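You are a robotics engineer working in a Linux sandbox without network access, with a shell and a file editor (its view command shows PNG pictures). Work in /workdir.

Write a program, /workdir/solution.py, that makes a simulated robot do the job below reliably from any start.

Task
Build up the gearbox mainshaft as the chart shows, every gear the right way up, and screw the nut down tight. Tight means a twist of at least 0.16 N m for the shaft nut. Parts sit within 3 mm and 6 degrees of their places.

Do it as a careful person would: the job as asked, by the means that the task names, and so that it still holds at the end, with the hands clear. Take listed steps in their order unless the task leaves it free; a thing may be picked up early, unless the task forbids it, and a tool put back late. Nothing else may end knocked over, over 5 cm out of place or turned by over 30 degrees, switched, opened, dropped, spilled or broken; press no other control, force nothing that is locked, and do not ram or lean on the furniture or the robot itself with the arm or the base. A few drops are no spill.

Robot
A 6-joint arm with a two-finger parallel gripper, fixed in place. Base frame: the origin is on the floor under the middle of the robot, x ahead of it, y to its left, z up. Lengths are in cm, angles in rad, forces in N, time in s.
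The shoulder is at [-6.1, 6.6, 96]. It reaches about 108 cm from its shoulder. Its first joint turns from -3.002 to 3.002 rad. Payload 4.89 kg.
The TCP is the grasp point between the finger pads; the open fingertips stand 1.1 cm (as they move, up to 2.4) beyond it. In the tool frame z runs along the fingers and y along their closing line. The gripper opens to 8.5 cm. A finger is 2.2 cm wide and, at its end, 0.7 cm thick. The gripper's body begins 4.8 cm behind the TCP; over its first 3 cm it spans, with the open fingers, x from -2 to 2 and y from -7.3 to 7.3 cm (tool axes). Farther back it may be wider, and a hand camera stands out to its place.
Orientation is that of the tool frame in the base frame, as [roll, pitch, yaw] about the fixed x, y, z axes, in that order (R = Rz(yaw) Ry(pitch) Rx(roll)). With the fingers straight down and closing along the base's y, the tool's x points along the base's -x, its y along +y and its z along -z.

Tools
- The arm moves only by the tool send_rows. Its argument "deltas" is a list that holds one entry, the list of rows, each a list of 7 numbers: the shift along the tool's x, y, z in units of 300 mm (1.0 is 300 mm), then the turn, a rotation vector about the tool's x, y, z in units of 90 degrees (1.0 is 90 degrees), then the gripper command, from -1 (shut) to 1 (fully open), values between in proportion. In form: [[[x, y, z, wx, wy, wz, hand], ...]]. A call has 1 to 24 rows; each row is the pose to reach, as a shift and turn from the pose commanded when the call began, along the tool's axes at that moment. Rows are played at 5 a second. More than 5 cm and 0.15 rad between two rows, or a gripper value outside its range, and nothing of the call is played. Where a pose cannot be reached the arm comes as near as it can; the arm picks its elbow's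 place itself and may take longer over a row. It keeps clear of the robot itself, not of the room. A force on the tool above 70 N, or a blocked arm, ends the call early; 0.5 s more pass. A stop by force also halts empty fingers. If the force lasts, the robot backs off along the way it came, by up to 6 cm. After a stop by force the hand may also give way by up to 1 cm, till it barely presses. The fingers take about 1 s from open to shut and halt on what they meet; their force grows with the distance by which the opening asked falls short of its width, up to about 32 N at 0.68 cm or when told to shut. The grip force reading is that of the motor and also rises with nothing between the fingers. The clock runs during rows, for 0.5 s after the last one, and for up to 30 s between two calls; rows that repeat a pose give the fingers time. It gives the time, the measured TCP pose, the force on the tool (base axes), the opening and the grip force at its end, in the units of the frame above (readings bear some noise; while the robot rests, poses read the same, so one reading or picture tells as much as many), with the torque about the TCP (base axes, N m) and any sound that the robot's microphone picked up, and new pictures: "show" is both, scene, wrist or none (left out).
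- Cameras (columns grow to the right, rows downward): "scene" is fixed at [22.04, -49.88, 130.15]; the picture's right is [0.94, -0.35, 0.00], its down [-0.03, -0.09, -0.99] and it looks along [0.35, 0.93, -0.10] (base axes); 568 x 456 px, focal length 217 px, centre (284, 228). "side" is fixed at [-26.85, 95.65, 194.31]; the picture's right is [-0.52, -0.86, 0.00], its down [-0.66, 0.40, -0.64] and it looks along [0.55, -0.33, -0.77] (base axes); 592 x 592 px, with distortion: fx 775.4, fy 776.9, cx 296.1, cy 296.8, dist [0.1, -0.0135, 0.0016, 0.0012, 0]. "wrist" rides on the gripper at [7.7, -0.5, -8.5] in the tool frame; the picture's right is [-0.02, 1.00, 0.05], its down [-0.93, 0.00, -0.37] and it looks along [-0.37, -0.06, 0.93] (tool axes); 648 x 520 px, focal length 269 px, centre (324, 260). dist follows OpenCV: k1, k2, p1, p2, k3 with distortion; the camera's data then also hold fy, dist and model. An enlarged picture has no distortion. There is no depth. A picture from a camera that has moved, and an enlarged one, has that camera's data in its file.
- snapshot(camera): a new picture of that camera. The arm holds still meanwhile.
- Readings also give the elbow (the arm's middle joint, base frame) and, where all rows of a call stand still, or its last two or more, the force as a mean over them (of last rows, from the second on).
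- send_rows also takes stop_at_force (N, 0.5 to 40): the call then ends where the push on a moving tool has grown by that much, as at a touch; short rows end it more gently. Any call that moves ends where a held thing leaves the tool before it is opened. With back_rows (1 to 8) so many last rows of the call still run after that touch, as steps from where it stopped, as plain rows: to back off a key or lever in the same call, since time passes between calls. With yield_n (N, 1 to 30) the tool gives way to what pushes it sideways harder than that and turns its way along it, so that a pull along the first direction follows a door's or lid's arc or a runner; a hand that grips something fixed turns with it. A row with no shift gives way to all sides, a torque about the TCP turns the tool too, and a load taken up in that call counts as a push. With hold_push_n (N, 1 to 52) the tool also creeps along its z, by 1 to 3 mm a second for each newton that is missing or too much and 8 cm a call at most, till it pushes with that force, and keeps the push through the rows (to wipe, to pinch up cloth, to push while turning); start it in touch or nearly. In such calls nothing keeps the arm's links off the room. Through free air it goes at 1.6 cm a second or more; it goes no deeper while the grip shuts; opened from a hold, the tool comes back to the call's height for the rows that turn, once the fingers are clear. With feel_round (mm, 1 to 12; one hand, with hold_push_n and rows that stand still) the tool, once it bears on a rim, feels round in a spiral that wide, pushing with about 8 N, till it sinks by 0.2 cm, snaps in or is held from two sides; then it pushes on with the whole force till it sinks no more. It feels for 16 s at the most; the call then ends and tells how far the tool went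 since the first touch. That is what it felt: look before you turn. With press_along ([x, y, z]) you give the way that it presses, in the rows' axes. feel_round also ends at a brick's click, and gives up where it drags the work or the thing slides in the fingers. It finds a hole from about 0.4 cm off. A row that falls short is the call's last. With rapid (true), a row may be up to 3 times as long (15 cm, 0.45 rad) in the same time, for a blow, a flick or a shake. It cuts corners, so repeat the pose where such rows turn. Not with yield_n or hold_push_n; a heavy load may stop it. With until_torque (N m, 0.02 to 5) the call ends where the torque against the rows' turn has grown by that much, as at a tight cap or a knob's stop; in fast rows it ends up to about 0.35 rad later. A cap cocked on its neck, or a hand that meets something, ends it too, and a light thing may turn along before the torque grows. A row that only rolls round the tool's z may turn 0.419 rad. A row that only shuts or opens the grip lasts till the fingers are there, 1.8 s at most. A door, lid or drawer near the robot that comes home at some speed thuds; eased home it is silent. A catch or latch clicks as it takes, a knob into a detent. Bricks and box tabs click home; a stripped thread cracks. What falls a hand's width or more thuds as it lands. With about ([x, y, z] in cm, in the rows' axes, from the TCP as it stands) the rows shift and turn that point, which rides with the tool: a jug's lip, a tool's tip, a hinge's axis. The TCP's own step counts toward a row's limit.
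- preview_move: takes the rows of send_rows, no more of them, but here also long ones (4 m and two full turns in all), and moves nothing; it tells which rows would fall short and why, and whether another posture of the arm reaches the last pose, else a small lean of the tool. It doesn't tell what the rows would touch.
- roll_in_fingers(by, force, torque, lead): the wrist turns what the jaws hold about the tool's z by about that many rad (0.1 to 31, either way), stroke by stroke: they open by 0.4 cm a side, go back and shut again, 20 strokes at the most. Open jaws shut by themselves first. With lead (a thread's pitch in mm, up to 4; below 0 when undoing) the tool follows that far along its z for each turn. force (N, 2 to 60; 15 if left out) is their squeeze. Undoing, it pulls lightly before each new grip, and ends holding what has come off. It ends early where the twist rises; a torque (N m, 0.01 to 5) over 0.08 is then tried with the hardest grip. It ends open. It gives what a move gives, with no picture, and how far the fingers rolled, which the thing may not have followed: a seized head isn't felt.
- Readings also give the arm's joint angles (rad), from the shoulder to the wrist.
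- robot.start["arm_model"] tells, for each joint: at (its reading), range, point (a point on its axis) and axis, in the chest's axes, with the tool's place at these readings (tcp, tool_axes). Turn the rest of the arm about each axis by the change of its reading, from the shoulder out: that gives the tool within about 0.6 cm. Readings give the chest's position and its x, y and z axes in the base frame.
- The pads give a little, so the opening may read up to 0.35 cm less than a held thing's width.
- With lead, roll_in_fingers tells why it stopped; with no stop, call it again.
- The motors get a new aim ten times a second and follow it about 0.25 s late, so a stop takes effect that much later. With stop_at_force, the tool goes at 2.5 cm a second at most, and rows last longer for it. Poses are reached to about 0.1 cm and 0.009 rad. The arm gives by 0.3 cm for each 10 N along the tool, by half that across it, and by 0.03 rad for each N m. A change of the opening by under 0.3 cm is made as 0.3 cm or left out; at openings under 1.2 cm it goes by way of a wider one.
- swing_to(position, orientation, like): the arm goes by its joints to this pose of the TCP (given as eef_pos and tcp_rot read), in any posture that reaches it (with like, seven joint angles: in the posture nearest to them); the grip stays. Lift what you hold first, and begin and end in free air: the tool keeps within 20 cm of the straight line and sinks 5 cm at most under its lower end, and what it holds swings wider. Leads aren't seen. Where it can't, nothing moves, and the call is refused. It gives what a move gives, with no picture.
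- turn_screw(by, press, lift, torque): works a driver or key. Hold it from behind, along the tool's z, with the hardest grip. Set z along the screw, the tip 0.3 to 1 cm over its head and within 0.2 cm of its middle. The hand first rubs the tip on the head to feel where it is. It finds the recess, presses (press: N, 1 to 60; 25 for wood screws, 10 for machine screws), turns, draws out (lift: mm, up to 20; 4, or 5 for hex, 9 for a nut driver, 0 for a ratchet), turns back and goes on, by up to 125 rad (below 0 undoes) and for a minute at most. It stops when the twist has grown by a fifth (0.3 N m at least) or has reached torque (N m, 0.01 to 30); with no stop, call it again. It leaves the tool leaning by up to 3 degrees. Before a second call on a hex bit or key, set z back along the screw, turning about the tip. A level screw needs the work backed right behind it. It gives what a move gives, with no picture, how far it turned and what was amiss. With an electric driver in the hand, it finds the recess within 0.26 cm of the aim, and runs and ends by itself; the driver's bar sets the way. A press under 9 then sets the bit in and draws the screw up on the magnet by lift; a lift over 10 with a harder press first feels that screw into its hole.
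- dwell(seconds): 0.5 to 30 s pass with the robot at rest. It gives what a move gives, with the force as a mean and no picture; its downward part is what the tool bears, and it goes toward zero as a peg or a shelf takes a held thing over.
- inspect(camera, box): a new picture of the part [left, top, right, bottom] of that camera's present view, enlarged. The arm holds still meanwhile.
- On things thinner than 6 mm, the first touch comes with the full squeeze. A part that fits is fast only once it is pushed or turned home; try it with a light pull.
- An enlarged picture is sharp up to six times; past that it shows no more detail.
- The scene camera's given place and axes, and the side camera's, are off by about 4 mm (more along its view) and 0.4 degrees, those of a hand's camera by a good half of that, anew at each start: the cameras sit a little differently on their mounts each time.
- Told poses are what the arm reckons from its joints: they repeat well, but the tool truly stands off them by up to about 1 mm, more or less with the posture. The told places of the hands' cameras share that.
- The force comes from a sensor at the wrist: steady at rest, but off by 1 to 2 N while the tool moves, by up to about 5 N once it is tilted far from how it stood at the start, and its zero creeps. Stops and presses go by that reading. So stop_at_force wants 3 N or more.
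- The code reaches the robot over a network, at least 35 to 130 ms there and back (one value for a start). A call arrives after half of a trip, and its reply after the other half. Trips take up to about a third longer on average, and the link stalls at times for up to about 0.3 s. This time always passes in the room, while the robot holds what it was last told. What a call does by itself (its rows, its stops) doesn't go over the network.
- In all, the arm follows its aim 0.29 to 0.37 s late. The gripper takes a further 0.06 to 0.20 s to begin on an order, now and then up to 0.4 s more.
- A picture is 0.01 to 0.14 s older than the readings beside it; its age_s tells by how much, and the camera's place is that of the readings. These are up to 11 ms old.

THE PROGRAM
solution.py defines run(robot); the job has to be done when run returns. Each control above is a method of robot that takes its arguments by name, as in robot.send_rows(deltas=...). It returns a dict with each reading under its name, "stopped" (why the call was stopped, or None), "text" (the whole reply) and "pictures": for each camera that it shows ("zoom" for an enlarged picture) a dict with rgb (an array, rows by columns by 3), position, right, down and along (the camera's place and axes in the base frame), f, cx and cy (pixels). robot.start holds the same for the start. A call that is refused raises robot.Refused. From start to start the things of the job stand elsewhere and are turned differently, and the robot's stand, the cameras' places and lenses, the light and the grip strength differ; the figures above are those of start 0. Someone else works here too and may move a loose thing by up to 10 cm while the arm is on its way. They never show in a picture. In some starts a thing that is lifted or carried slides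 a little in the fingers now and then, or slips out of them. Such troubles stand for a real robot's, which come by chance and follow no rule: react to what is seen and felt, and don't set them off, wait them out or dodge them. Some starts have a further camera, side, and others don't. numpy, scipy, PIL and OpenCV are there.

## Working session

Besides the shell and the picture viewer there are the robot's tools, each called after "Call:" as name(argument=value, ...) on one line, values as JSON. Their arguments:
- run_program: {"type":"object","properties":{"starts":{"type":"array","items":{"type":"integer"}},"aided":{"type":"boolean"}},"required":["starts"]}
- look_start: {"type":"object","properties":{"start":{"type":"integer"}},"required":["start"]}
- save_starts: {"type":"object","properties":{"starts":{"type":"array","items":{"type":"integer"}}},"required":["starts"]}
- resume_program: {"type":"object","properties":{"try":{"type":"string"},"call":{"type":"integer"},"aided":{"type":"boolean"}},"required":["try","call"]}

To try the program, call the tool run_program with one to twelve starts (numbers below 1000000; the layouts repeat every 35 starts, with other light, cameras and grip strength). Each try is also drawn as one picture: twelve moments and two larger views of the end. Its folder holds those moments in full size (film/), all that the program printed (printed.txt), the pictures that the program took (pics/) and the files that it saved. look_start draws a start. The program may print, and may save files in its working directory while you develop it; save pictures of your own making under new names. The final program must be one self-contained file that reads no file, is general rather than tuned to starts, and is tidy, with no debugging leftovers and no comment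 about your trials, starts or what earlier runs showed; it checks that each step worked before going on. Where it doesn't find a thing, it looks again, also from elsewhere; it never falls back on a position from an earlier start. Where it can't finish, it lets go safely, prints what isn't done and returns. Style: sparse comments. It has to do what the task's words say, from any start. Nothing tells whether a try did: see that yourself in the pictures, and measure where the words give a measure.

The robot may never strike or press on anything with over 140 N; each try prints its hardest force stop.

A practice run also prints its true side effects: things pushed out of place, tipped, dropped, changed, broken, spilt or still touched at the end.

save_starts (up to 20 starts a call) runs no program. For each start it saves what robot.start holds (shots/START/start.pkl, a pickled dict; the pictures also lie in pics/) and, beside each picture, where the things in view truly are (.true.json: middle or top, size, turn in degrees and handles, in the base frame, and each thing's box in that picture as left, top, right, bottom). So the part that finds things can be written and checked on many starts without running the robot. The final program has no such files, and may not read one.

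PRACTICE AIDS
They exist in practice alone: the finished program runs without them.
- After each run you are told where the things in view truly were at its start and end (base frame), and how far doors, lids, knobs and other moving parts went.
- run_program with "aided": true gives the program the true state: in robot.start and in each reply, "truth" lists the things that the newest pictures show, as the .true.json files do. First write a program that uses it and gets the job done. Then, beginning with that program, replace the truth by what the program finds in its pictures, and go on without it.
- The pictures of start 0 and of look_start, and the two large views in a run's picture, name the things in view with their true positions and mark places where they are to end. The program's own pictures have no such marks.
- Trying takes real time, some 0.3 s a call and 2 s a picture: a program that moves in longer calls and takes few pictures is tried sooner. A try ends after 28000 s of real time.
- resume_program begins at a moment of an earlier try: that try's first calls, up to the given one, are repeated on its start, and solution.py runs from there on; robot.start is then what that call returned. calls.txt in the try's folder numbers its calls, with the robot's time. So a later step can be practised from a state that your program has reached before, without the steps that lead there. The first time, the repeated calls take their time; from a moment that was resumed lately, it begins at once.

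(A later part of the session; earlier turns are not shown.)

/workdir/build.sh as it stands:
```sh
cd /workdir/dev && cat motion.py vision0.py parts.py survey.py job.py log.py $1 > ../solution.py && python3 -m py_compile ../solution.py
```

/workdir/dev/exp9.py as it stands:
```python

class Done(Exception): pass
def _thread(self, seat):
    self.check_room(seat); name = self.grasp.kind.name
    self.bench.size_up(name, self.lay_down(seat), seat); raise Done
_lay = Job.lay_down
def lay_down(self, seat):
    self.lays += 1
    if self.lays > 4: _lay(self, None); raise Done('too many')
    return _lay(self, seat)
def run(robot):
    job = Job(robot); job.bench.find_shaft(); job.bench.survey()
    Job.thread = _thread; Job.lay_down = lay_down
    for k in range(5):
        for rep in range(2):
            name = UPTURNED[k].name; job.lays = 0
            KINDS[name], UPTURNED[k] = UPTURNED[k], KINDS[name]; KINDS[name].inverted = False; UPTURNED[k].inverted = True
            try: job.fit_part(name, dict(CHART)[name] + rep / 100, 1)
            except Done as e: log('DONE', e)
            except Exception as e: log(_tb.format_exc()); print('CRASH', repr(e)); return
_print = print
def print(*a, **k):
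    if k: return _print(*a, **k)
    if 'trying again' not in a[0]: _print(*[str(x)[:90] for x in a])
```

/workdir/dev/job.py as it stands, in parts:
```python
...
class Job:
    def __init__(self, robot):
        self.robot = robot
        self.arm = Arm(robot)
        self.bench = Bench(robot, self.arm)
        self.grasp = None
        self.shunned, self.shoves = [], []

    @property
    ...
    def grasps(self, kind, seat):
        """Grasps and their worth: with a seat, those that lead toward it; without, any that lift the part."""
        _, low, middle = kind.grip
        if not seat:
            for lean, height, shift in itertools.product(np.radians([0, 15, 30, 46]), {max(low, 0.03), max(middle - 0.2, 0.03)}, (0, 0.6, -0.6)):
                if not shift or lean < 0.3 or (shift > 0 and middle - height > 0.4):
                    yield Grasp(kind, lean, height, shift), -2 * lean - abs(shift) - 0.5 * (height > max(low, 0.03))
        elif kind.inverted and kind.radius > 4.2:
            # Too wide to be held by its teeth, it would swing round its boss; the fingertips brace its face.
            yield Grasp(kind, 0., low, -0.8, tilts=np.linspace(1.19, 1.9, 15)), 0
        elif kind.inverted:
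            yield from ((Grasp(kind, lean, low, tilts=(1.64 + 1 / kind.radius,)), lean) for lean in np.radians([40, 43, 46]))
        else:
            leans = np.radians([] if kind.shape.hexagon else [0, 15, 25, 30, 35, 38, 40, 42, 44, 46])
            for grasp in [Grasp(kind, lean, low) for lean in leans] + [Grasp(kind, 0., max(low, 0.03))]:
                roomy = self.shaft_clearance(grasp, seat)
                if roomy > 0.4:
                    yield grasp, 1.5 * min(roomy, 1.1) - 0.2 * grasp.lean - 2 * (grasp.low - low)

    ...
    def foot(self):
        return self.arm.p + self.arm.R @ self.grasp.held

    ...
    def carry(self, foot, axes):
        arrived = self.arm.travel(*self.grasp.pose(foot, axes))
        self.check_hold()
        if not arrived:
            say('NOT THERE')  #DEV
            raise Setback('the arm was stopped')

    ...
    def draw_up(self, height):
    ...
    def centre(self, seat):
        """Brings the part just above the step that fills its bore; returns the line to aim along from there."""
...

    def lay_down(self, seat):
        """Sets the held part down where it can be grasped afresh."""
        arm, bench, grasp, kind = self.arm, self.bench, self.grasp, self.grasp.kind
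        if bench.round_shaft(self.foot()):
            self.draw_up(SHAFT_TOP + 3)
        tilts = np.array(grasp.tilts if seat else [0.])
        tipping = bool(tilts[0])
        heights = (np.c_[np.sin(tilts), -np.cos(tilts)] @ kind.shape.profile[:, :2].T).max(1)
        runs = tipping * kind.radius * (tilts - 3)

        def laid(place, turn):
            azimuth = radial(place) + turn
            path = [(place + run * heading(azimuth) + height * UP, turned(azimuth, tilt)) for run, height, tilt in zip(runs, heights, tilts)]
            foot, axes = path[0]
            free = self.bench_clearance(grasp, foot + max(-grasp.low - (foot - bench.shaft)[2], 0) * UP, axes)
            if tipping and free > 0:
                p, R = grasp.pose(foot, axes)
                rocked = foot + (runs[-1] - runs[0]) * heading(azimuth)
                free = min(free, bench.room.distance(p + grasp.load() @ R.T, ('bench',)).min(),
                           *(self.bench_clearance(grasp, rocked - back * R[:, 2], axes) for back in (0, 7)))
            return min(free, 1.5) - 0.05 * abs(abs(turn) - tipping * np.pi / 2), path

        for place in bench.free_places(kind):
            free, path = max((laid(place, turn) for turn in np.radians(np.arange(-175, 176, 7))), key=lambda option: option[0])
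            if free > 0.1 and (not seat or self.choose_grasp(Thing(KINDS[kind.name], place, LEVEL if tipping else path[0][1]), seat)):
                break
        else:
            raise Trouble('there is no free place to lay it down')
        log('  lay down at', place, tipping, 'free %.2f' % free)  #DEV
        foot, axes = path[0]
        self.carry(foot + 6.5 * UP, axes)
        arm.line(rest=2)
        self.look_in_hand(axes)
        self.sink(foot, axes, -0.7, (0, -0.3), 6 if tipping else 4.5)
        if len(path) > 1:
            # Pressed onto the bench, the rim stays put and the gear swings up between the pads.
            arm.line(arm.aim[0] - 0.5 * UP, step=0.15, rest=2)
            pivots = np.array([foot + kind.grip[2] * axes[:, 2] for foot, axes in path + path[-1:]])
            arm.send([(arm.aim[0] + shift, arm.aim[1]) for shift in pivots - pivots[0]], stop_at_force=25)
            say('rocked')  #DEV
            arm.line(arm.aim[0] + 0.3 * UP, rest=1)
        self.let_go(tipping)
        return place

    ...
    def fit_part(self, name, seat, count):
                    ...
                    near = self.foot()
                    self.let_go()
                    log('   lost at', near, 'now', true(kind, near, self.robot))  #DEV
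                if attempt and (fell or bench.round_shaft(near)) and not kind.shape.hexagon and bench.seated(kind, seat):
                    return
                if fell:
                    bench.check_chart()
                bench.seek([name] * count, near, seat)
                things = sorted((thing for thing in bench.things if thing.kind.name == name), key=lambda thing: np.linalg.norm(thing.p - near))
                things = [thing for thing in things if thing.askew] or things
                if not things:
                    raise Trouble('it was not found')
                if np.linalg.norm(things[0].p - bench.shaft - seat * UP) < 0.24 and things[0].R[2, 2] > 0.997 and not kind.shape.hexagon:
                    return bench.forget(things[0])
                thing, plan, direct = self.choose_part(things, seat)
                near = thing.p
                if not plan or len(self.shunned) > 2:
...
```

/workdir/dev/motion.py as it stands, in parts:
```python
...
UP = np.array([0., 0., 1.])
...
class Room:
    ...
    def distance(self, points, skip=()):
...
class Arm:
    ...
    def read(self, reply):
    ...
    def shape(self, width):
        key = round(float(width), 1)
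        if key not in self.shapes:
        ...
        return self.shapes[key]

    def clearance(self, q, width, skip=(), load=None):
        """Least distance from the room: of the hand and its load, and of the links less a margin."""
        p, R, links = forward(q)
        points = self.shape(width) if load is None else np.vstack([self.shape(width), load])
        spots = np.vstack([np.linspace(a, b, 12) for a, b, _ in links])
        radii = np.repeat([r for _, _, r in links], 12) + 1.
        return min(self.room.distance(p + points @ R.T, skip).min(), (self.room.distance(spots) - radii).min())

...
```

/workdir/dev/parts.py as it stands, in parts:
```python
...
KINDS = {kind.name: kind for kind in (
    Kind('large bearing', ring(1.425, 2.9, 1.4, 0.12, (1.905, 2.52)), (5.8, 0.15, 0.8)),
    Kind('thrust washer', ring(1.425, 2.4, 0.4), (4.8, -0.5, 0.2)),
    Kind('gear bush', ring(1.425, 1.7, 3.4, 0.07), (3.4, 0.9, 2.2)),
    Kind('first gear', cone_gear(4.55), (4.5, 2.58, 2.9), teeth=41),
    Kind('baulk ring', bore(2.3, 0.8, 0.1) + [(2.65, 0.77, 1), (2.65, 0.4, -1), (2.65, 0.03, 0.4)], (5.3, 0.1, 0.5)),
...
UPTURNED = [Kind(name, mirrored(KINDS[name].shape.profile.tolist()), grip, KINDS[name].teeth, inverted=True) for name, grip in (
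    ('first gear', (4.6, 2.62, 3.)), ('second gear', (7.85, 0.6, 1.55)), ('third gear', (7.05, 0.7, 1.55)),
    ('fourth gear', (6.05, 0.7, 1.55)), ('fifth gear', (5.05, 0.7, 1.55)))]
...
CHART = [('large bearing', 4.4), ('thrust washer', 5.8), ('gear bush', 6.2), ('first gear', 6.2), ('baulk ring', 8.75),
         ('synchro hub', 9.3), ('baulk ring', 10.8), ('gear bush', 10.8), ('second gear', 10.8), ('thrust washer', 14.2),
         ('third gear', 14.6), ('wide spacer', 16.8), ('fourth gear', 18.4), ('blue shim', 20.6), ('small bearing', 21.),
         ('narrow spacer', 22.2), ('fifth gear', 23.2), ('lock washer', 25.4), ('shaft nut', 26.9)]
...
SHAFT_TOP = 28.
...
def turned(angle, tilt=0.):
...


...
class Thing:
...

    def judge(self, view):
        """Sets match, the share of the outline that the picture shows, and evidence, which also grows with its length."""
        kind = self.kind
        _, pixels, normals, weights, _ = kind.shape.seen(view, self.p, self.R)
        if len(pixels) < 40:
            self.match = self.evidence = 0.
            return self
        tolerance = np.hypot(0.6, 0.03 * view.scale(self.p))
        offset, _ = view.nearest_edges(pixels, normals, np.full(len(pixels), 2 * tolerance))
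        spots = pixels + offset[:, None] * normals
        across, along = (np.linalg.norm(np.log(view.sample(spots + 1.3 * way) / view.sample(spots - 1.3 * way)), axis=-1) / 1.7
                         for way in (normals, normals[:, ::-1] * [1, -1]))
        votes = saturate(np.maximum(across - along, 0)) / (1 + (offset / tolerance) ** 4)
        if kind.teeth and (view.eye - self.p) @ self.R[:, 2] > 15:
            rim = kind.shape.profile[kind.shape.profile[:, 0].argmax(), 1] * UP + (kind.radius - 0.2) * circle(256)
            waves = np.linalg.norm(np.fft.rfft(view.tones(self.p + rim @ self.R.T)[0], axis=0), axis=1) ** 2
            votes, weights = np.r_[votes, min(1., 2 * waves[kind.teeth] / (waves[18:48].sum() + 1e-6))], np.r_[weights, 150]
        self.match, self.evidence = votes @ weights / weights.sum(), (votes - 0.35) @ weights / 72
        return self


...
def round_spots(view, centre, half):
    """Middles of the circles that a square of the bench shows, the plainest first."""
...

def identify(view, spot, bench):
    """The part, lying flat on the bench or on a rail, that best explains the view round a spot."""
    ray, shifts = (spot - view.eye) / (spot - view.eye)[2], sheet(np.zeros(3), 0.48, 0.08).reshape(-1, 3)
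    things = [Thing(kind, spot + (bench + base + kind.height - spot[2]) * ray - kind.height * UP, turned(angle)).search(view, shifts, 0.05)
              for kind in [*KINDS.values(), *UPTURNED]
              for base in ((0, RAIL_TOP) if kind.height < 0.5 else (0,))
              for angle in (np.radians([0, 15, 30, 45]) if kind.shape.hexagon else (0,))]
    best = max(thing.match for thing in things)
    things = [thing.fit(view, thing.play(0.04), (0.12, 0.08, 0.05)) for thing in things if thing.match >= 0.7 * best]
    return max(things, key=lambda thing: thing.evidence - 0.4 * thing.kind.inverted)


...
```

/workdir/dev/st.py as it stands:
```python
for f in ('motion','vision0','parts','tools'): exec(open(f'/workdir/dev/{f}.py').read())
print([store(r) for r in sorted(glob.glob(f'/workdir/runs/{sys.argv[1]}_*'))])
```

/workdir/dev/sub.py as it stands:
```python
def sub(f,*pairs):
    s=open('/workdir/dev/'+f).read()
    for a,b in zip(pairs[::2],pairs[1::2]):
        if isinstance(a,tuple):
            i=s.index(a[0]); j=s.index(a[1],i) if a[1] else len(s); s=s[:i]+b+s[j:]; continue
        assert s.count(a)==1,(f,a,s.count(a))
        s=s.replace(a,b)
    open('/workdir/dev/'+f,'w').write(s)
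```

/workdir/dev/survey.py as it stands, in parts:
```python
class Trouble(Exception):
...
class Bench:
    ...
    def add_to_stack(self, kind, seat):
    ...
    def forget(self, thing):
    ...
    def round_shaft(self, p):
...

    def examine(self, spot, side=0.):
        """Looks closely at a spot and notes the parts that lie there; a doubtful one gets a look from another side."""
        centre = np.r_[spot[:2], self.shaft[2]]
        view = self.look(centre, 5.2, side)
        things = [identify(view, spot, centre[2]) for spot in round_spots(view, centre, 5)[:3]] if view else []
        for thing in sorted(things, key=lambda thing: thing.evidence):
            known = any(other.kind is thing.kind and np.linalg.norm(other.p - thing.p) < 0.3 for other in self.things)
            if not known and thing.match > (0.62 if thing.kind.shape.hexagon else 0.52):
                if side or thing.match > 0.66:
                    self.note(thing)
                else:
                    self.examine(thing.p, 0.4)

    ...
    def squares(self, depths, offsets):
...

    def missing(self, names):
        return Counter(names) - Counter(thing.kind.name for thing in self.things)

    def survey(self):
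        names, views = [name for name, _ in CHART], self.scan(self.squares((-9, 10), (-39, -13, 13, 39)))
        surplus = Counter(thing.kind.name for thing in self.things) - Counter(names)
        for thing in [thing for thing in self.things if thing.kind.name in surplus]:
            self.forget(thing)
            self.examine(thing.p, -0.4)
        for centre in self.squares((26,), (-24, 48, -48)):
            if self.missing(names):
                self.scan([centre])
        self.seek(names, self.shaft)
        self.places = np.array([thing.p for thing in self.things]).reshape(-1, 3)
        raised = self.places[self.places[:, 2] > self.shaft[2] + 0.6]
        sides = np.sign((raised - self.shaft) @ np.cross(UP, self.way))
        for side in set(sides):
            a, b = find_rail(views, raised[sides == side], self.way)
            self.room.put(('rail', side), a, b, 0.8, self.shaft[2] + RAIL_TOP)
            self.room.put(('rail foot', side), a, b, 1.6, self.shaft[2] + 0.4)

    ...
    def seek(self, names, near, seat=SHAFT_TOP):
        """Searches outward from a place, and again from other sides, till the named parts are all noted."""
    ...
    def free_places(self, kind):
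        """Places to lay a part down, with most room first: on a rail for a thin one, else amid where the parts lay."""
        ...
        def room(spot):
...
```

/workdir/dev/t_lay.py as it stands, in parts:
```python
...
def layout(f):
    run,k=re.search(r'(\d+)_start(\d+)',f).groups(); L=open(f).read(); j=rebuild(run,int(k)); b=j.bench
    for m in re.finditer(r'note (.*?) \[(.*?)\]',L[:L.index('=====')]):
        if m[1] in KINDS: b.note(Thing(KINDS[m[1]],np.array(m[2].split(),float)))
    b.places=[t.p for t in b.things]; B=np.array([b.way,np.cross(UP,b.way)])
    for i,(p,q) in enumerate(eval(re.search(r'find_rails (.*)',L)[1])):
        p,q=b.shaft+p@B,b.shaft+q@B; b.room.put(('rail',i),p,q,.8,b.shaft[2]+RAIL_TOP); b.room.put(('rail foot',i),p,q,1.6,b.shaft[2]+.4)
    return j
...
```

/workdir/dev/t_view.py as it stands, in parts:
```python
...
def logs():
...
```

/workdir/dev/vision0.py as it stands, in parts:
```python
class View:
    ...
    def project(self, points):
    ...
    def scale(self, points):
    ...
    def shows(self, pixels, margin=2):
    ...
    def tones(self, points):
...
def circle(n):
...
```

```bash
cd /workdir && python3 - <<'EOF'
exec(open('dev/sub.py').read())
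sub('parts.py',
("            rim = kind.shape.profile[kind.shape.profile[:, 0].argmax(), 1]","        self.match, self.evidence = votes"),
"""            votes, weights = np.r_[votes, self.count_teeth(view)], np.r_[weights, 150]
""",
"    def judge(self, view):",
'''    def count_teeth(self, view):
        """How plainly the rim shows this gear's number of teeth; the gaps may look dark on the near side and bright on the far."""
        n, profile, eye = self.kind.teeth, self.kind.shape.profile, (view.eye - self.p) @ self.R
        rim = profile[profile[:, 0].argmax(), 1] * UP + (self.kind.radius - 0.2) * circle(256)
        waves = np.fft.rfft(view.tones(self.p + rim @ (self.R @ turned(np.arctan2(eye[1], eye[0]))).T)[0], axis=0)
        share = np.linalg.norm([waves[n], (waves[n - 1] + waves[n + 1]) / np.sqrt(2)]) / (np.linalg.norm(waves[18:48]) + 1e-3)
        return np.clip((share ** 2 - 0.3) / 0.4, 0, 1)

    def judge(self, view):''')
EOF
cat > /tmp/c.py <<'EOF'
exec(open('/workdir/dev/t_lay.py').read().split('def work')[0])
log=lambda *a:None
def work(f):
    rows=[]
    try: j=layout(f)
    except Exception as e: return []
    b=j.bench
    for g in sorted(glob.glob(f[:-7]+'pics/0[3-8]?_zoom.json')):
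        v=V(g,b.mount)
        for t in b.things:
            if t.kind.teeth and v.shows(v.project(t.p+4.6*circle(8))).all() and v.scale(t.p)>11 and (v.eye-t.p)[2]>1.3*np.hypot(*(v.eye-t.p)[:2]):
                S=round_spots(v,t.p,1.5)
                s=identify(v,S[0],b.shaft[2]) if len(S) else None
                rows.append((t.kind.name,s and s.kind.name+'^'*s.kind.inverted,v.scale(t.p)>25,s.match if s else 0,g))
    return rows
if __name__=='__main__':
    rows=sum(Pool(2).map(work,sorted(glob.glob('/workdir/runs/02[035]_start*/log.txt'))),[])
    for k in sorted({r[:3] for r in rows},key=str):
        X=[r[3] for r in rows if r[:3]==k]; print(k,len(X),np.percentile(X,[0,10,50]),[r[4][14:] for r in rows if r[:3]==k][:4] if k[0]!=k[1] else '')
EOF
python3 /tmp/c.py
```

```text
('fifth gear', 'fifth gear', np.False_) 27 [0.65 0.67 0.71] 
('fifth gear', 'fifth gear', np.True_) 20 [0.83 0.84 0.89] 
('first gear', 'baulk ring', np.False_) 3 [0.38 0.39 0.4 ] ['020_start65/pics/078_zoom.json', '023_start76/pics/065_zoom.json', '025_start76/pics/065_zoom.json']
('first gear', 'baulk ring', np.True_) 1 [0.28 0.28 0.28] ['020_start43/pics/054_zoom.json']
('first gear', 'first gear', np.False_) 18 [0.33 0.69 0.77] 
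('first gear', 'first gear', np.True_) 20 [0.4  0.84 0.89] 
('first gear', 'first gear^', np.False_) 2 [0.44 0.45 0.48] ['020_start63/pics/051_zoom.json', '025_start67/pics/049_zoom.json']
('first gear', 'first gear^', np.True_) 3 [0.59 0.6  0.63] ['020_start43/pics/063_zoom.json', '023_start69/pics/080_zoom.json', '023_start76/pics/072_zoom.json']
('first gear', 'gear bush', np.False_) 1 [0.31 0.31 0.31] ['023_start75/pics/075_zoom.json']
('first gear', 'gear bush', np.True_) 2 [0.31 0.31 0.32] ['020_start72/pics/071_zoom.json', '023_start80/pics/052_zoom.json']
('first gear', 'second gear', np.False_) 3 [0.35 0.36 0.4 ] ['020_start65/pics/062_zoom.json', '020_start72/pics/037_zoom.json', '023_start75/pics/067_zoom.json']
('first gear', 'second gear', np.True_) 10 [0.36 0.38 0.44] ['020_start65/pics/063_zoom.json', '020_start66/pics/073_zoom.json', '023_start73/pics/057_zoom.json', '023_start74/pics/056_zoom.json']
('first gear', 'second gear^', np.False_) 1 [0.47 0.47 0.47] ['020_start64/pics/067_zoom.json']
('first gear', 'second gear^', np.True_) 1 [0.47 0.47 0.47] ['020_start65/pics/079_zoom.json']
('fourth gear', 'fourth gear', np.False_) 21 [0.61 0.69 0.71] 
('fourth gear', 'fourth gear', np.True_) 20 [0.76 0.81 0.88] 
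('second gear', 'baulk ring', np.False_) 1 [0.3 0.3 0.3] ['025_start80/pics/056_zoom.json']
('second gear', 'baulk ring', np.True_) 3 [0.28 0.29 0.33] ['020_start67/pics/078_zoom.json', '020_start72/pics/054_zoom.json', '023_start75/pics/062_zoom.json']
('second gear', 'first gear', np.False_) 8 [0.35 0.37 0.47] ['020_start43/pics/068_zoom.json', '020_start65/pics/037_zoom.json', '020_start67/pics/077_zoom.json', '020_start72/pics/053_zoom.json']
('second gear', 'first gear', np.True_) 12 [0.35 0.36 0.4 ] ['020_start43/pics/071_zoom.json', '020_start64/pics/061_zoom.json', '020_start69/pics/051_zoom.json', '020_start69/pics/062_zoom.json']
('second gear', 'fourth gear', np.False_) 1 [0.36 0.36 0.36] ['023_start75/pics/061_zoom.json']
('second gear', 'lock washer', np.True_) 1 [0.3 0.3 0.3] ['023_start80/pics/038_zoom.json']
('second gear', 'second gear', np.False_) 17 [0.67 0.67 0.7 ] 
('second gear', 'second gear', np.True_) 16 [0.41 0.49 0.87] 
('second gear', 'shaft nut', np.False_) 1 [0.31 0.31 0.31] ['025_start80/pics/037_zoom.json']
('second gear', 'shaft nut', np.True_) 4 [0.26 0.26 0.28] ['020_start65/pics/038_zoom.json', '023_start80/pics/055_zoom.json', '025_start80/pics/038_zoom.json', '025_start80/pics/057_zoom.json']
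('second gear', 'third gear^', np.True_) 2 [0.49 0.51 0.56] ['023_start64/pics/055_zoom.json', '023_start74/pics/064_zoom.json']
('second gear', 'thrust washer', np.False_) 2 [0.3  0.31 0.32] ['020_start67/pics/085_zoom.json', '023_start80/pics/054_zoom.json']
('second gear', 'thrust washer', np.True_) 1 [0.35 0.35 0.35] ['020_start67/pics/086_zoom.json']
('third gear', 'blue shim', np.False_) 1 [0.39 0.39 0.39] ['023_start74/pics/078_zoom.json']
('third gear', 'third gear', np.False_) 30 [0.66 0.68 0.73] 
('third gear', 'third gear', np.True_) 20 [0.83 0.83 0.86] 
```

```bash
cd /workdir && sed -i 's/S=round_spots(v,t.p,1.5)/S=[s for s in round_spots(v,t.p,5) if np.hypot(*(s-t.p)[:2])<2.5][:3]/; s/s=identify(v,S\[0\],b.shaft\[2\]) if len(S) else None/s=max((identify(v,s,b.shaft[2]) for s in S),key=lambda t:t.evidence,default=None)/' /tmp/c.py && python3 /tmp/c.py
```

```text
('fifth gear', 'fifth gear', np.False_) 27 [0.65 0.67 0.71] 
('fifth gear', 'fifth gear', np.True_) 20 [0.83 0.84 0.89] 
('first gear', 'first gear', np.False_) 26 [0.68 0.7  0.77] 
('first gear', 'first gear', np.True_) 37 [0.81 0.85 0.89] 
('first gear', 'second gear', np.False_) 2 [0.4  0.42 0.47] ['023_start75/pics/067_zoom.json', '025_start76/pics/065_zoom.json']
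('fourth gear', 'fourth gear', np.False_) 21 [0.61 0.69 0.71] 
('fourth gear', 'fourth gear', np.True_) 20 [0.76 0.81 0.88] 
('second gear', 'second gear', np.False_) 30 [0.66 0.68 0.71] 
('second gear', 'second gear', np.True_) 39 [0.76 0.78 0.85] 
('third gear', 'blue shim', np.False_) 1 [0.39 0.39 0.39] ['023_start74/pics/078_zoom.json']
('third gear', 'third gear', np.False_) 30 [0.66 0.68 0.73] 
('third gear', 'third gear', np.True_) 20 [0.83 0.83 0.86] 
```

```bash
cd /workdir && python3 - <<'EOF'
exec(open('dev/sub.py').read())
sub('parts.py',"def identify(view, spot, bench):","def identify(view, spot, bench, but=None):",
"              for kind in [*KINDS.values(), *UPTURNED]\n","              for kind in [*KINDS.values(), *UPTURNED] if kind.name != but\n")
sub('survey.py',"def examine(self, spot, side=0.):","def examine(self, spot, side=0., but=None):",
"identify(view, spot, centre[2]) for","identify(view, spot, centre[2], but) for",
("        surplus = Counter(","        for centre in self.squares((26,)"),"",
"        self.seek(names, self.shaft)\n","""        for name in Counter(thing.kind.name for thing in self.things) - Counter(names):
            doubtful = min(self.named(name), key=lambda thing: thing.match)
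            self.forget(doubtful)
            self.examine(doubtful.p, -0.4, name)
        self.seek(names, self.shaft)
""",
"    def missing(self, names):","""    def named(self, name):
        return [thing for thing in self.things if thing.kind.name == name]

    def missing(self, names):""")
sub('job.py',"sorted((thing for thing in bench.things if thing.kind.name == name), key=","sorted(bench.named(name), key=",
("    def lay_down(self, seat):","        tilts = np.array("),
'''    def choose_place(self, seat):
        """Where the held part can be set down and grasped afresh, and the poses it goes through there."""
        bench, grasp, kind = self.bench, self.grasp, self.grasp.kind
''',
("                break\n        else:\n            raise Trouble('there is no free","        foot, axes = path[0]\n        self.carry"),
'''                log('  lay down at', place, tipping, 'free %.2f' % free)  #DEV
                return place, path
        raise Trouble('there is no free place to lay it down')

    def lay_down(self, seat):
        arm, kind, tipping = self.arm, self.grasp.kind, bool(seat and self.grasp.tilts[0])
        if self.bench.round_shaft(self.foot()):
            self.draw_up(SHAFT_TOP + 3)
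        place, path = self.choose_place(seat)
''')
EOF
cat > dev/t_place.py <<'EOF'
exec(open('/workdir/dev/t_view.py').read().split('\ndef work')[0])
def work(f):
    globals()['log']=lambda *a:None
    j=layout(f); b=j.bench; out=[]
    for n,s in CHART:
        T=b.named(n)
        if T: b.forget(T[0])
        for k in UPTURNED:
            if k.name==n:
                j.grasp=max(j.grasps(k,s),key=lambda g:g[1])[0]; t0=time.process_time()
                try: j.choose_place(s); out.append('%.0f'%(time.process_time()-t0))
                except Trouble: out.append(n)
        b.add_to_stack(KINDS[n],s)
    return '%s: %s'%(f.split('/')[-2][9:],' '.join(out))
if __name__=='__main__': print(' | '.join(Pool(2).map(work,logs())))
EOF
time python3 dev/t_place.py
```

```text
multiprocessing.pool.RemoteTraceback: 
"""
Traceback (most recent call last):
  File "/workdir/dev/t_place.py", line 11, in work
    try: j.choose_place(s); out.append('%.0f'%(time.process_time()-t0))
         ~~~~~~~~~~~~~~^^^
  File "<string>", line 369, in choose_place
  File "<string>", line 295, in free_places
TypeError: list indices must be integers or slices, not tuple
"""

The above exception was the direct cause of the following exception:

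Traceback (most recent call last):
  File "/workdir/dev/t_place.py", line 15, in <module>
    if __name__=='__main__': print(' | '.join(Pool(2).map(work,logs())))
                                              ~~~~~~~~~~~^^^^^^^^^^^^^
TypeError: list indices must be integers or slices, not tuple

real	0m0.536s
user	0m0.662s
sys	0m0.092s
```

```bash
cd /workdir && sed -i 's/b.places=\[t.p for t in b.things\]/b.places=np.array([t.p for t in b.things])/' dev/t_lay.py && time python3 dev/t_place.py
```

```text
0: 1 1 1 fourth gear fifth gear | 1: 1 1 1 fourth gear fifth gear | 72: 1 1 1 fourth gear fifth gear | 73: 1 1 1 fourth gear fifth gear | 74: 1 1 2 fourth gear fifth gear | 75: 1 1 1 fourth gear fifth gear | 76: 1 1 1 fourth gear fifth gear | 77: 1 1 1 fourth gear fifth gear | 43: 1 1 2 fourth gear fifth gear | 9: 1 1 1 fourth gear fifth gear | 80: 1 1 1 fourth gear fifth gear | 81: 1 1 1 fourth gear fifth gear | 12: 1 1 1 fourth gear fifth gear | 13: 1 1 1 fourth gear fifth gear | 14: 1 1 1 fourth gear fifth gear | 16: 1 1 1 fourth gear fifth gear | 17: 1 1 2 fourth gear fifth gear | 18: 1 1 1 fourth gear fifth gear | 19: 1 1 2 fourth gear fifth gear | 21: 0 2 2 fourth gear fifth gear | 22: 1 1 1 fourth gear fifth gear | 23: 1 1 1 fourth gear fifth gear | 24: 1 1 1 fourth gear fifth gear | 25: 1 1 1 fourth gear fifth gear | 27: 1 1 1 fourth gear fifth gear | 63: 1 1 1 fourth gear fifth gear | 64: 1 1 1 fourth gear fifth gear | 65: 1 1 1 fourth gear fifth gear | 66: 1 1 1 fourth gear fifth gear | 67: 1 1 1 fourth gear fifth gear | 69: 1 1 1 fourth gear fifth gear
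real	3m30.325s
user	6m24.899s
sys	0m0.170s
```

```bash
cd /workdir && python3 - <<'EOF'
exec(open('dev/sub.py').read())
sub('motion.py',"""        return min(self.room.distance(p + points @ R.T, skip).min(), (self.room.distance(spots) - radii).min())""",
"""        reach = np.minimum(self.room.distance(spots, ('bench',)), spots[:, 2] - self.room.top + 3 * ('bench' in skip))
        return min(self.room.distance(p + points @ R.T, skip).min(), (reach - radii).min())""")
sub('job.py',"""            return min(free, 1.5) - 0.05 * abs(abs(turn) - tipping * np.pi / 2), path

        for place in bench.free_places(kind):
""","""            return min(free, 1.5) - 0.05 * abs(abs(turn) - tipping * np.pi / 2), path

        for place in sorted(bench.free_places(kind), key=lambda place: sum(np.linalg.norm(place - other) < 5 for other in self.barred)):
""",
"""        self.carry(foot + 6.5 * UP, axes)
""","""        self.barred.append(place)
        self.carry(foot + 6.5 * UP, axes)
        self.barred.pop()
""",
"self.shunned, self.shoves = [], []\n","self.shunned, self.shoves, self.barred = [], [], []\n")
EOF
time python3 dev/t_place.py; sh build.sh exp9.py
```

```text
0: 1 1 1 1 1 | 1: 1 1 1 1 1 | 72: 1 1 1 1 1 | 73: 1 1 1 1 2 | 74: 1 1 2 1 1 | 75: 1 2 1 1 1 | 76: 1 1 1 1 1 | 77: 1 1 1 1 1 | 43: 1 2 2 1 1 | 9: 1 1 2 1 0 | 80: 1 1 1 1 0 | 81: 1 1 1 1 1 | 12: 1 1 1 1 1 | 13: 1 1 1 1 0 | 14: 1 1 1 1 1 | 16: 1 1 1 1 1 | 17: 1 1 2 1 1 | 18: 1 1 1 1 1 | 19: 1 1 2 1 1 | 21: 0 1 2 1 1 | 22: 1 1 1 1 1 | 23: 1 1 1 1 1 | 24: 1 1 1 1 1 | 25: 1 1 1 1 0 | 27: 1 1 1 1 1 | 63: 1 1 1 1 1 | 64: 1 1 1 1 1 | 65: 1 1 1 1 1 | 66: 1 1 1 1 1 | 67: 1 1 1 1 0 | 69: 1 1 1 1 1
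real	1m21.932s
user	2m30.925s
sys	0m0.149s
```

Call:
run_program(starts=[79,80,67,76], aided=true)

```text
start 79: the program ran to its end; ended at 820 s after 406 calls; force stops 0; side effects: ms fifth is still touched; picture: runs/029_start79/film.png
truly, at the start (base frame, cm): large bearing middle [58.9, -10.4, 74.7], turned 83.0 degrees; thrust washer middle [38.0, 12.5, 75.4], turned -40.0 degrees; gear bush middle [98.4, -8.2, 75.7], turned -4.0 degrees; first gear middle [77.9, -17.4, 75.7], turned -179.0 degrees; baulk ring middle [66.8, 16.2, 74.4], turned 156.0 degrees; synchro hub middle [84.6, -5.5, 74.9], turned -21.0 degrees; baulk ring middle [86.3, -26.4, 74.4], turned 174.0 degrees; gear bush middle [53.0, -2.8, 75.7], turned -112.0 degrees; second gear middle [65.2, 5.5, 75.7], turned -83.0 degrees; thrust washer middle [42.8, 18.3, 75.4], turned -39.0 degrees; third gear middle [48.1, 10.2, 75.1], turned -25.0 degrees; wide spacer middle [88.4, -32.1, 74.8], turned 168.0 degrees; fourth gear middle [89.6, -18.8, 75.1], turned 154.0 degrees; blue shim middle [47.4, 24.3, 75.4], turned -40.0 degrees; small bearing middle [104.2, -24.3, 74.6], turned 146.0 degrees; narrow spacer middle [57.6, 19.7, 74.5], turned 13.0 degrees
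truly, at the end (base frame, cm): large bearing middle [58.9, -10.4, 74.7], turned 83.0 degrees; thrust washer middle [38.0, 12.5, 75.4], turned -40.0 degrees; gear bush middle [98.4, -8.2, 75.7], turned -4.0 degrees; first gear middle [76.4, -24.6, 75.7], turned -170.0 degrees; baulk ring middle [66.8, 16.2, 74.4], turned 156.0 degrees; synchro hub middle [84.6, -5.5, 74.9], turned -21.0 degrees; baulk ring middle [86.3, -26.4, 74.4], turned 174.0 degrees; gear bush middle [53.0, -2.8, 75.7], turned -112.0 degrees; second gear middle [60.4, 3.3, 75.7], turned -43.0 degrees; thrust washer middle [42.8, 18.3, 75.4], turned -39.0 degrees; third gear middle [58.5, 13.3, 75.1], turned -118.0 degrees; wide spacer middle [88.4, -32.1, 74.8], turned 168.0 degrees; fourth gear middle [84.5, -18.7, 75.1], turned -151.0 degrees; blue shim middle [47.4, 24.3, 75.4], turned -40.0 degrees; small bearing middle [104.2, -24.3, 74.6], turned 146.0 degrees; narrow spacer middle [57.6, 19.7, 74.5], turned 13.0 degrees
CRASH Trouble('there is no free place to lay it down')

start 80: the program ran to its end; ended at 1010 s after 484 calls; force stops 0; side effects: ms fifth is still touched; picture: runs/029_start80/film.png
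truly, at the start (base frame, cm): large bearing middle [55.5, 55.5, 74.6], turned 63.0 degrees; thrust washer middle [12.9, 80.9, 75.3], turned -58.0 degrees; gear bush middle [13.4, 94.4, 75.6], turned 120.0 degrees; first gear middle [63.2, 46.4, 75.5], turned 147.0 degrees; baulk ring middle [69.6, 37.0, 74.3], turned -62.0 degrees; synchro hub middle [22.8, 56.2, 74.8], turned 134.0 degrees; baulk ring middle [35.0, 35.5, 74.3], turned 35.0 degrees; gear bush middle [47.7, 61.4, 75.6], turned 105.0 degrees; second gear middle [52.1, 33.0, 75.5], turned -152.0 degrees; thrust washer middle [18.6, 84.7, 75.3], turned -58.0 degrees; third gear middle [22.8, 73.9, 75.0], turned -59.0 degrees; wide spacer middle [29.3, 52.0, 74.7], turned 155.0 degrees; fourth gear middle [30.6, 63.1, 75.0], turned -86.0 degrees; blue shim middle [23.3, 86.9, 75.3], turned -61.0 degrees; small bearing middle [37.3, 80.8, 74.5], turned 173.0 degrees; narrow spacer middle [40.2, 68.7, 74.4], turned 153.0 degrees
truly, at the end (base frame, cm): large bearing middle [55.5, 55.5, 74.6], turned 63.0 degrees; thrust washer middle [12.9, 80.9, 75.3], turned -58.0 degrees; gear bush middle [13.4, 94.4, 75.6], turned 120.0 degrees; first gear middle [19.2, 65.0, 75.5], turned 169.0 degrees; baulk ring middle [69.6, 37.0, 74.3], turned -62.0 degrees; synchro hub middle [22.9, 56.1, 74.8], turned 133.0 degrees; baulk ring middle [35.0, 35.5, 74.3], turned 35.0 degrees; gear bush middle [47.7, 61.4, 75.6], turned 105.0 degrees; second gear middle [53.1, 37.1, 75.5], turned -139.0 degrees; thrust washer middle [18.6, 84.7, 75.3], turned -58.0 degrees; third gear middle [63.3, 33.0, 75.0], turned 131.0 degrees; wide spacer middle [29.3, 52.0, 74.7], turned 155.0 degrees; fourth gear middle [33.2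, 75.1, 75.0], turned 40.0 degrees; blue shim middle [23.3, 86.9, 75.3], turned -61.0 degrees; small bearing middle [37.3, 80.8, 74.5], turned 173.0 degrees; narrow spacer middle [40.2, 68.7, 74.4], turned 153.0 degrees
CRASH Trouble('there is no free place to lay it down')

start 67: the program ran to its end; ended at 1923 s after 854 calls; force stops 0; side effects: none; picture: runs/029_start67/film.png
truly, at the start (base frame, cm): large bearing middle [65.2, -36.7, 73.8], turned 62.0 degrees; thrust washer middle [81.9, -19.3, 74.5], turned -143.0 degrees; gear bush middle [36.0, -57.9, 74.8], turned 132.0 degrees; first gear middle [37.8, -46.9, 74.8], turned 122.0 degrees; baulk ring middle [19.9, -65.1, 73.5], turned 140.0 degrees; synchro hub middle [69.0, -52.0, 74.0], turned -116.0 degrees; baulk ring middle [90.9, -40.2, 73.5], turned 99.0 degrees; gear bush middle [56.1, -31.5, 74.8], turned -45.0 degrees; second gear middle [93.5, -22.5, 74.8], turned -147.0 degrees; thrust washer middle [85.9, -24.5, 74.5], turned -144.0 degrees; third gear middle [47.7, -52.8, 74.2], turned -121.0 degrees; wide spacer middle [53.1, -61.6, 73.9], turned 97.0 degrees; fourth gear middle [63.2, -27.7, 74.2], turned -143.0 degrees; blue shim middle [90.3, -30.5, 74.5], turned -144.0 degrees; small bearing middle [48.2, -36.4, 73.7], turned -138.0 degrees; narrow spacer middle [75.4, -28.1, 73.6], turned 97.0 degrees
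truly, at the end (base frame, cm): large bearing middle [65.2, -36.7, 73.8], turned 62.0 degrees; thrust washer middle [81.9, -19.3, 74.5], turned -143.0 degrees; gear bush middle [36.0, -57.9, 74.8], turned 132.0 degrees; first gear middle [38.2, -48.4, 74.8], turned -148.0 degrees; baulk ring middle [19.9, -65.1, 73.5], turned 140.0 degrees; synchro hub middle [69.0, -52.0, 74.0], turned -116.0 degrees; baulk ring middle [90.9, -40.2, 73.5], turned 99.0 degrees; gear bush middle [56.1, -31.5, 74.8], turned -45.0 degrees; second gear middle [80.1, -34.3, 74.8], turned -59.0 degrees; thrust washer middle [85.9, -24.5, 74.5], turned -144.0 degrees; third gear middle [80.0, -34.6, 77.6], turned -109.0 degrees; wide spacer middle [53.1, -61.6, 73.9], turned 97.0 degrees; fourth gear middle [63.2, -27.7, 74.2], turned -143.0 degrees; blue shim middle [90.3, -30.5, 74.5], turned -144.0 degrees; small bearing middle [48.2, -36.4, 73.7], turned -138.0 degrees; narrow spacer middle [75.4, -28.1, 73.6], turned 97.0 degrees
CRASH Trouble('it was not found')

start 76: the program ran to its end; ended at 809 s after 401 calls; force stops 0; side effects: ms fifth is still touched; picture: runs/029_start76/film.png
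truly, at the start (base frame, cm): large bearing middle [55.1, 36.3, 75.0], turned -79.0 degrees; thrust washer middle [49.8, 65.1, 75.7], turned -81.0 degrees; gear bush middle [55.5, 79.2, 76.0], turned -14.0 degrees; first gear middle [68.4, 45.6, 76.0], turned -28.0 degrees; baulk ring middle [69.9, 20.4, 74.7], turned -99.0 degrees; synchro hub middle [79.5, 31.3, 75.2], turned 91.0 degrees; baulk ring middle [55.9, 58.8, 74.7], turned -158.0 degrees; gear bush middle [75.3, 6.5, 76.0], turned 128.0 degrees; second gear middle [81.7, 3.4, 76.0], turned -23.0 degrees; thrust washer middle [57.9, 66.9, 75.7], turned -87.0 degrees; third gear middle [57.7, 8.2, 75.4], turned -78.0 degrees; wide spacer middle [63.4, -0.7, 75.1], turned 28.0 degrees; fourth gear middle [50.8, 74.3, 75.4], turned 2.0 degrees; blue shim middle [65.1, 67.5, 75.7], turned -81.0 degrees; small bearing middle [68.9, 55.7, 74.9], turned -64.0 degrees; narrow spacer middle [61.9, -11.9, 74.8], turned 87.0 degrees
truly, at the end (base frame, cm): large bearing middle [55.1, 36.3, 75.0], turned -79.0 degrees; thrust washer middle [49.8, 65.1, 75.7], turned -81.0 degrees; gear bush middle [55.5, 79.2, 76.0], turned -14.0 degrees; first gear middle [52.3, 48.7, 76.0], turned -175.0 degrees; baulk ring middle [69.9, 20.4, 74.7], turned -99.0 degrees; synchro hub middle [79.5, 31.3, 75.2], turned 91.0 degrees; baulk ring middle [55.9, 58.8, 74.7], turned -158.0 degrees; gear bush middle [75.3, 6.5, 76.0], turned 128.0 degrees; second gear middle [80.3, 12.7, 76.0], turned 50.0 degrees; thrust washer middle [57.9, 66.9, 75.7], turned -87.0 degrees; third gear middle [60.3, 10.7, 75.4], turned -71.0 degrees; wide spacer middle [63.4, -0.7, 75.1], turned 28.0 degrees; fourth gear middle [58.3, 18.7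, 75.4], turned 115.0 degrees; blue shim middle [65.1, 67.5, 75.7], turned -81.0 degrees; small bearing middle [68.9, 55.7, 74.9], turned -64.0 degrees; narrow spacer middle [61.9, -11.9, 74.8], turned 87.0 degrees
CRASH Trouble('there is no free place to lay it down')
```

```bash
cd /workdir && for s in 79 80 76; do echo "== $s"; grep -A14 "===== fifth" runs/029_start$s/log.txt | cut -c1-150 | head -12; grep -c DONE runs/029_start$s/log.txt; grep -c "lay down at.*True" runs/029_start$s/log.txt; done; echo; grep -n "=====\|lay down at\|note\|SETBACK\|LOST\|DONE\|lost" runs/029_start67/log.txt | sed -n '20,70p' | cut -c1-150
```

```text
== 79
 767.8 ===== fifth gear 23.2
 767.8   grasp lean 15 low 0.50 turn 21 free 1.00 world 15 roll 0 staging
 778.4   look [ 0.01 -0.03  0.02] m 0.85 
 782.2    down [ 0.03 -0.06 -0.07] | F [ 0.5 -0.5  1.6] T [0.02, 0.12, 0.03] w 6.24 g 0.0
 783.9    shut | F [ 0.1 -0.5  1.6] T [0.09, -0.02, 0.02] w 5.03 g 31.6
 785.4    lifted | F [-0.6 -0.3 -1.7] T [0.01, -0.1, -0.01] w 5.03 g 31.8
 785.4 ===== fifth gear 23.2
 785.4   grasp lean 15 low 0.70 turn 21 free 1.14 world 15 roll 0 direct
 785.4   lay down at [76.42  7.39 73.97] False free 1.22
 790.8   in hand [-0.02 -0.    0.05] tilt -0.1 m 0.89  
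 797.2    STOP z 0.04 off [ 0.06 -0.09] | F [-0.8 -0.6 -1.1] T [0.05, -0.11, 0.04] w 5.03 g 31.5 stopped in row 11: the force on the tool changed by a
 806.9 size_up [76.42  7.39 73.97] fifth gear^ [76.52  7.26 73.93] tilt 1 m 0.81 e 2.40
8
8
== 80
 995.3 ===== fifth gear 23.2
 995.3   grasp lean 43 low 0.15 turn 35 free 1.60 world 43 roll 0 direct
1002.5   look [0.05 0.06 0.06] m 0.84 
1006.3    down [ 0.09 -0.05 -0.09] | F [-1.4  3.4 -0.6] T [-0.4, -0.24, -0.29] w 6.33 g 0.0
1008.0    shut | F [-1.3  3.7 -0. ] T [-0.32, -0.19, -0.27] w 5.04 g 36.3
1009.5    lifted | F [-2.   3.2 -3. ] T [-0.41, -0.34, -0.29] w 5.04 g 36.6
1009.5 ===== fifth gear 23.2
1009.5 Traceback (most recent call last):
  File "solution.py", line 1628, in run
    try: job.fit_part(name, dict(CHART)[name] + rep / 100, 1)
         ~~~~~~~~~~~~^^^^^^^^^^^^^^^^^^^^^^^^^^^^^^^^^^^^^^^^
  File "solution.py", line 1506, in fit_part
8
8
== 76
 796.4 ===== fifth gear 23.2
 796.4   grasp lean 43 low 0.15 turn 28 free 1.67 world 43 roll 0 direct
 801.4   look [ 0.03 -0.05  0.02] m 0.85 
 805.3    down [ 0.04  0.04 -0.01] | F [-1.4  1.1 -1.8] T [-0.2, -0.33, -0.04] w 6.28 g 0.2
 807.0    shut | F [-1.2  0.8 -1.5] T [-0.21, -0.25, -0.01] w 5.03 g 28.1
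 808.5    lifted | F [-1.2  0.9 -4.1] T [-0.18, -0.33, -0.05] w 5.03 g 28.4
 808.5 ===== fifth gear 23.2
 808.5 Traceback (most recent call last):
  File "solution.py", line 1628, in run
    try: job.fit_part(name, dict(CHART)[name] + rep / 100, 1)
         ~~~~~~~~~~~~^^^^^^^^^^^^^^^^^^^^^^^^^^^^^^^^^^^^^^^^
  File "solution.py", line 1506, in fit_part
8
8

24: 108.7 ===== first gear 6.2
30: 125.6 ===== first gear 6.2
32: 125.6   lay down at [ 38.16 -48.43  73.07] True free 1.49
37: 166.1 note first gear [ 40.52 -47.08  73.07] tilt 0 m 0.83 e 2.52
39: 173.8 note first gear [ 40.52 -47.05  73.07] tilt 0 m 0.00 e 0.00
46: 187.1   lay down at [ 38.16 -48.43  73.07] False free 1.50
50: 207.5 note first gear [ 38.04 -48.32  73.05] tilt 5 m 0.67 e 1.68
51: 207.5 DONE 
52: 207.5 ===== first gear 6.21
59: 221.3 ===== first gear 6.21
61: 221.3   lay down at [ 38.16 -48.43  73.07] True free 1.31
66: 256.4 note first gear [ 40.03 -47.78  73.11] tilt 7 m 0.57 e 1.19
69: 263.5 SETBACK it is not where it lay
70: 263.5 ===== first gear 6.21
71: 266.3 note first gear [ 40.45 -48.01  73.06] tilt 0 m 0.86 e 2.77
73: 274.2 note first gear [ 40.48 -48.04  73.07] tilt 0 m 0.00 e 0.00
80: 287.2   lay down at [ 38.16 -48.43  73.07] False free 1.50
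84: 307.9 note first gear [ 37.91 -48.32  73.18] tilt 5 m 0.68 e 1.77
85: 307.9 DONE 
86: 307.9 ===== second gear 10.8
92: 324.3 ===== second gear 10.8
94: 324.3   lay down at [ 42.16 -62.43  73.07] True free 1.49
98: 355.9 note second gear [ 40.84 -62.6   73.07] tilt 0 m 0.00 e 0.00
105: 370.7   lay down at [ 80.16 -34.43  73.07] False free 1.18
109: 395.3 note second gear [ 80.11 -34.36  73.07] tilt 0 m 0.00 e 0.00
110: 395.3 DONE 
111: 395.3 ===== second gear 10.81
117: 408.1 ===== second gear 10.81
119: 408.1   lay down at [ 42.16 -62.43  73.07] True free 1.49
123: 438.6 note second gear [ 40.71 -62.89  72.92] tilt 5 m 0.71 e 1.86
126: 445.4 SETBACK it is not where it lay
127: 445.4 ===== second gear 10.81
128: 448.4 note second gear [ 40.59 -63.15  73.07] tilt 0 m 0.85 e 2.61
130: 456.8 note second gear [ 40.58 -63.18  73.07] tilt 0 m 0.00 e 0.00
137: 470.8   lay down at [ 80.16 -34.43  73.07] False free 1.18
140: 499.2 DONE 
141: 499.2 ===== third gear 14.6
147: 517.6 ===== third gear 14.6
149: 517.6   lay down at [ 48.16 -56.43  73.07] True free 0.30
153: 546.9 note third gear [ 48.21 -56.72  72.96] tilt 8 m 0.75 e 1.49
161: 560.8   lay down at [ 80.16 -34.43  73.07] False free 1.45
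165: 583.7 DONE 
166: 583.7 ===== third gear 14.61
174: 667.8 note first gear [ 38.21 -48.44  73.06] tilt 0 m 0.88 e 2.89
176: 675.6 note first gear [ 38.19 -48.43  73.07] tilt 0 m 0.00 e 0.00
```

```bash
cd /workdir && python3 - <<'EOF'
exec(open('dev/sub.py').read())
sub('job.py',"tilts=(1.64 + 1 / kind.radius,)), lean) for lean in np.radians([40, 43, 46]))","tilts=(min(1.64 + 1 / kind.radius, lean + 1.22),)), lean) for lean in np.radians([43, 46]))")
EOF
sed -i 's/j.grasp=max(/j.grasp=min(/; s/map(work,logs())/map(work,logs()[::4])/' dev/t_place.py; python3 dev/t_place.py; python3 dev/st.py 029; grep -h -A4 "lay down at" runs/02[0359]_start*/log.txt | grep size_up | awk '{print $(NF-4), $(NF-2)}' | python3 -c "
import sys,numpy as np
X=np.loadtxt(sys.stdin); print(len(X),'tilt>3:',(X[:,0]>3).sum(),'m<.6',(X[:,1]<.6).sum())"; sed -n '138,140p;162,165p' runs/029_start67/log.txt | cut -c1-150; cat dev/t_loc.py
```

```text
0: 1 1 1 1 0 | 74: 1 1 2 1 1 | 43: 1 1 2 1 1 | 12: 1 1 1 1 1 | 17: 1 1 1 1 1 | 22: 1 1 1 1 1 | 27: 1 1 1 1 0 | 66: 1 1 1 1 1
[256, 55, 55, 82]
116 tilt>3: 34 m<.6 31
 481.5   in hand [ 0.1  -0.01 -0.02] tilt -0.4 m 0.82 true [ 0.   -0.   -0.01] tilt 0 
 488.6    STOP z -0.00 off [0.01 0.04] | F [ 1.3  0.8 -2.2] T [0.04, 0.26, -0.06] w 7.84 g 31.6 stopped in row 12: the force on the tool changed by as
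 499.2 DONE 
 568.9   in hand [ 0.45 -0.    0.2 ] tilt 3.1 m 0.42 true [-0.1   0.04  0.11] tilt 173 SLID
 572.1    STOP z 3.43 off [ 0.08 -0.01] | F [ 1.2 -0.2 -1.6] T [-0.06, 0.11, -0.06] w 7.07 g 30.2 stopped in row 3: the force on the tool changed by a
 583.7 size_up [ 80.16 -34.43  73.07] third gear [ 77.42 -33.04  75.72] tilt 70 m 0.17 e -0.31
 583.7 DONE 
for f in ('motion','vision0','parts','tools'): exec(open(f'/workdir/dev/{f}.py').read())
from multiprocessing import Pool
cv2.setNumThreads(1)
E=stored('013*'); C=[]
for i,e in enumerate(E[:-2]):
    if e['tag']=='scan' and E[i+1]['tag']==E[i+2]['tag']=='close': C.append(E[i:i+3])
def work(k):
    s,a,b=C[k]; n,centre,T,known,S=s['data']; c=a['data'][1]
    tt=min((t for t in a['data'][2]+T if t['name']==n),key=lambda t:np.linalg.norm(t['centre']-c),default={'tilt':-1})['tilt']
    vs=[EV(a),EV(b)]; t0=time.time()
    for v in vs: v.shaft=S
    spot=np.r_[c[:2]+[.4,-.3],S[2]]
    t=locate(vs,n,spot,2)[0]; dt=time.time()-t0
    f=lambda t:'m %.2f e %5.2f t %2.0f%s'%(t.match,t.evidence,np.degrees(np.arccos(min(1,t.R[2,2]))),' ^'[t.kind.inverted])
    other=[m for m in KINDS if m!=n][(k*7)%15]; o=locate(vs,other,spot,2)[0]
    return '%2d %-14s t%3d | %s %s %.0fs| %s %s'%(k,n,tt,f(t),t.middle-c,dt,f(o),other),[overlay(v,t.kind.shape,t.p,t.R) for v in vs]
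if __name__=='__main__':
    ims=[]
    for r,im in Pool(2).map(work,[int(a) for a in sys.argv[1:]] or range(len(C))): print(r); ims+=im
    if sys.argv[1:]: montage(ims,'/tmp/m.png',4,.6)
```

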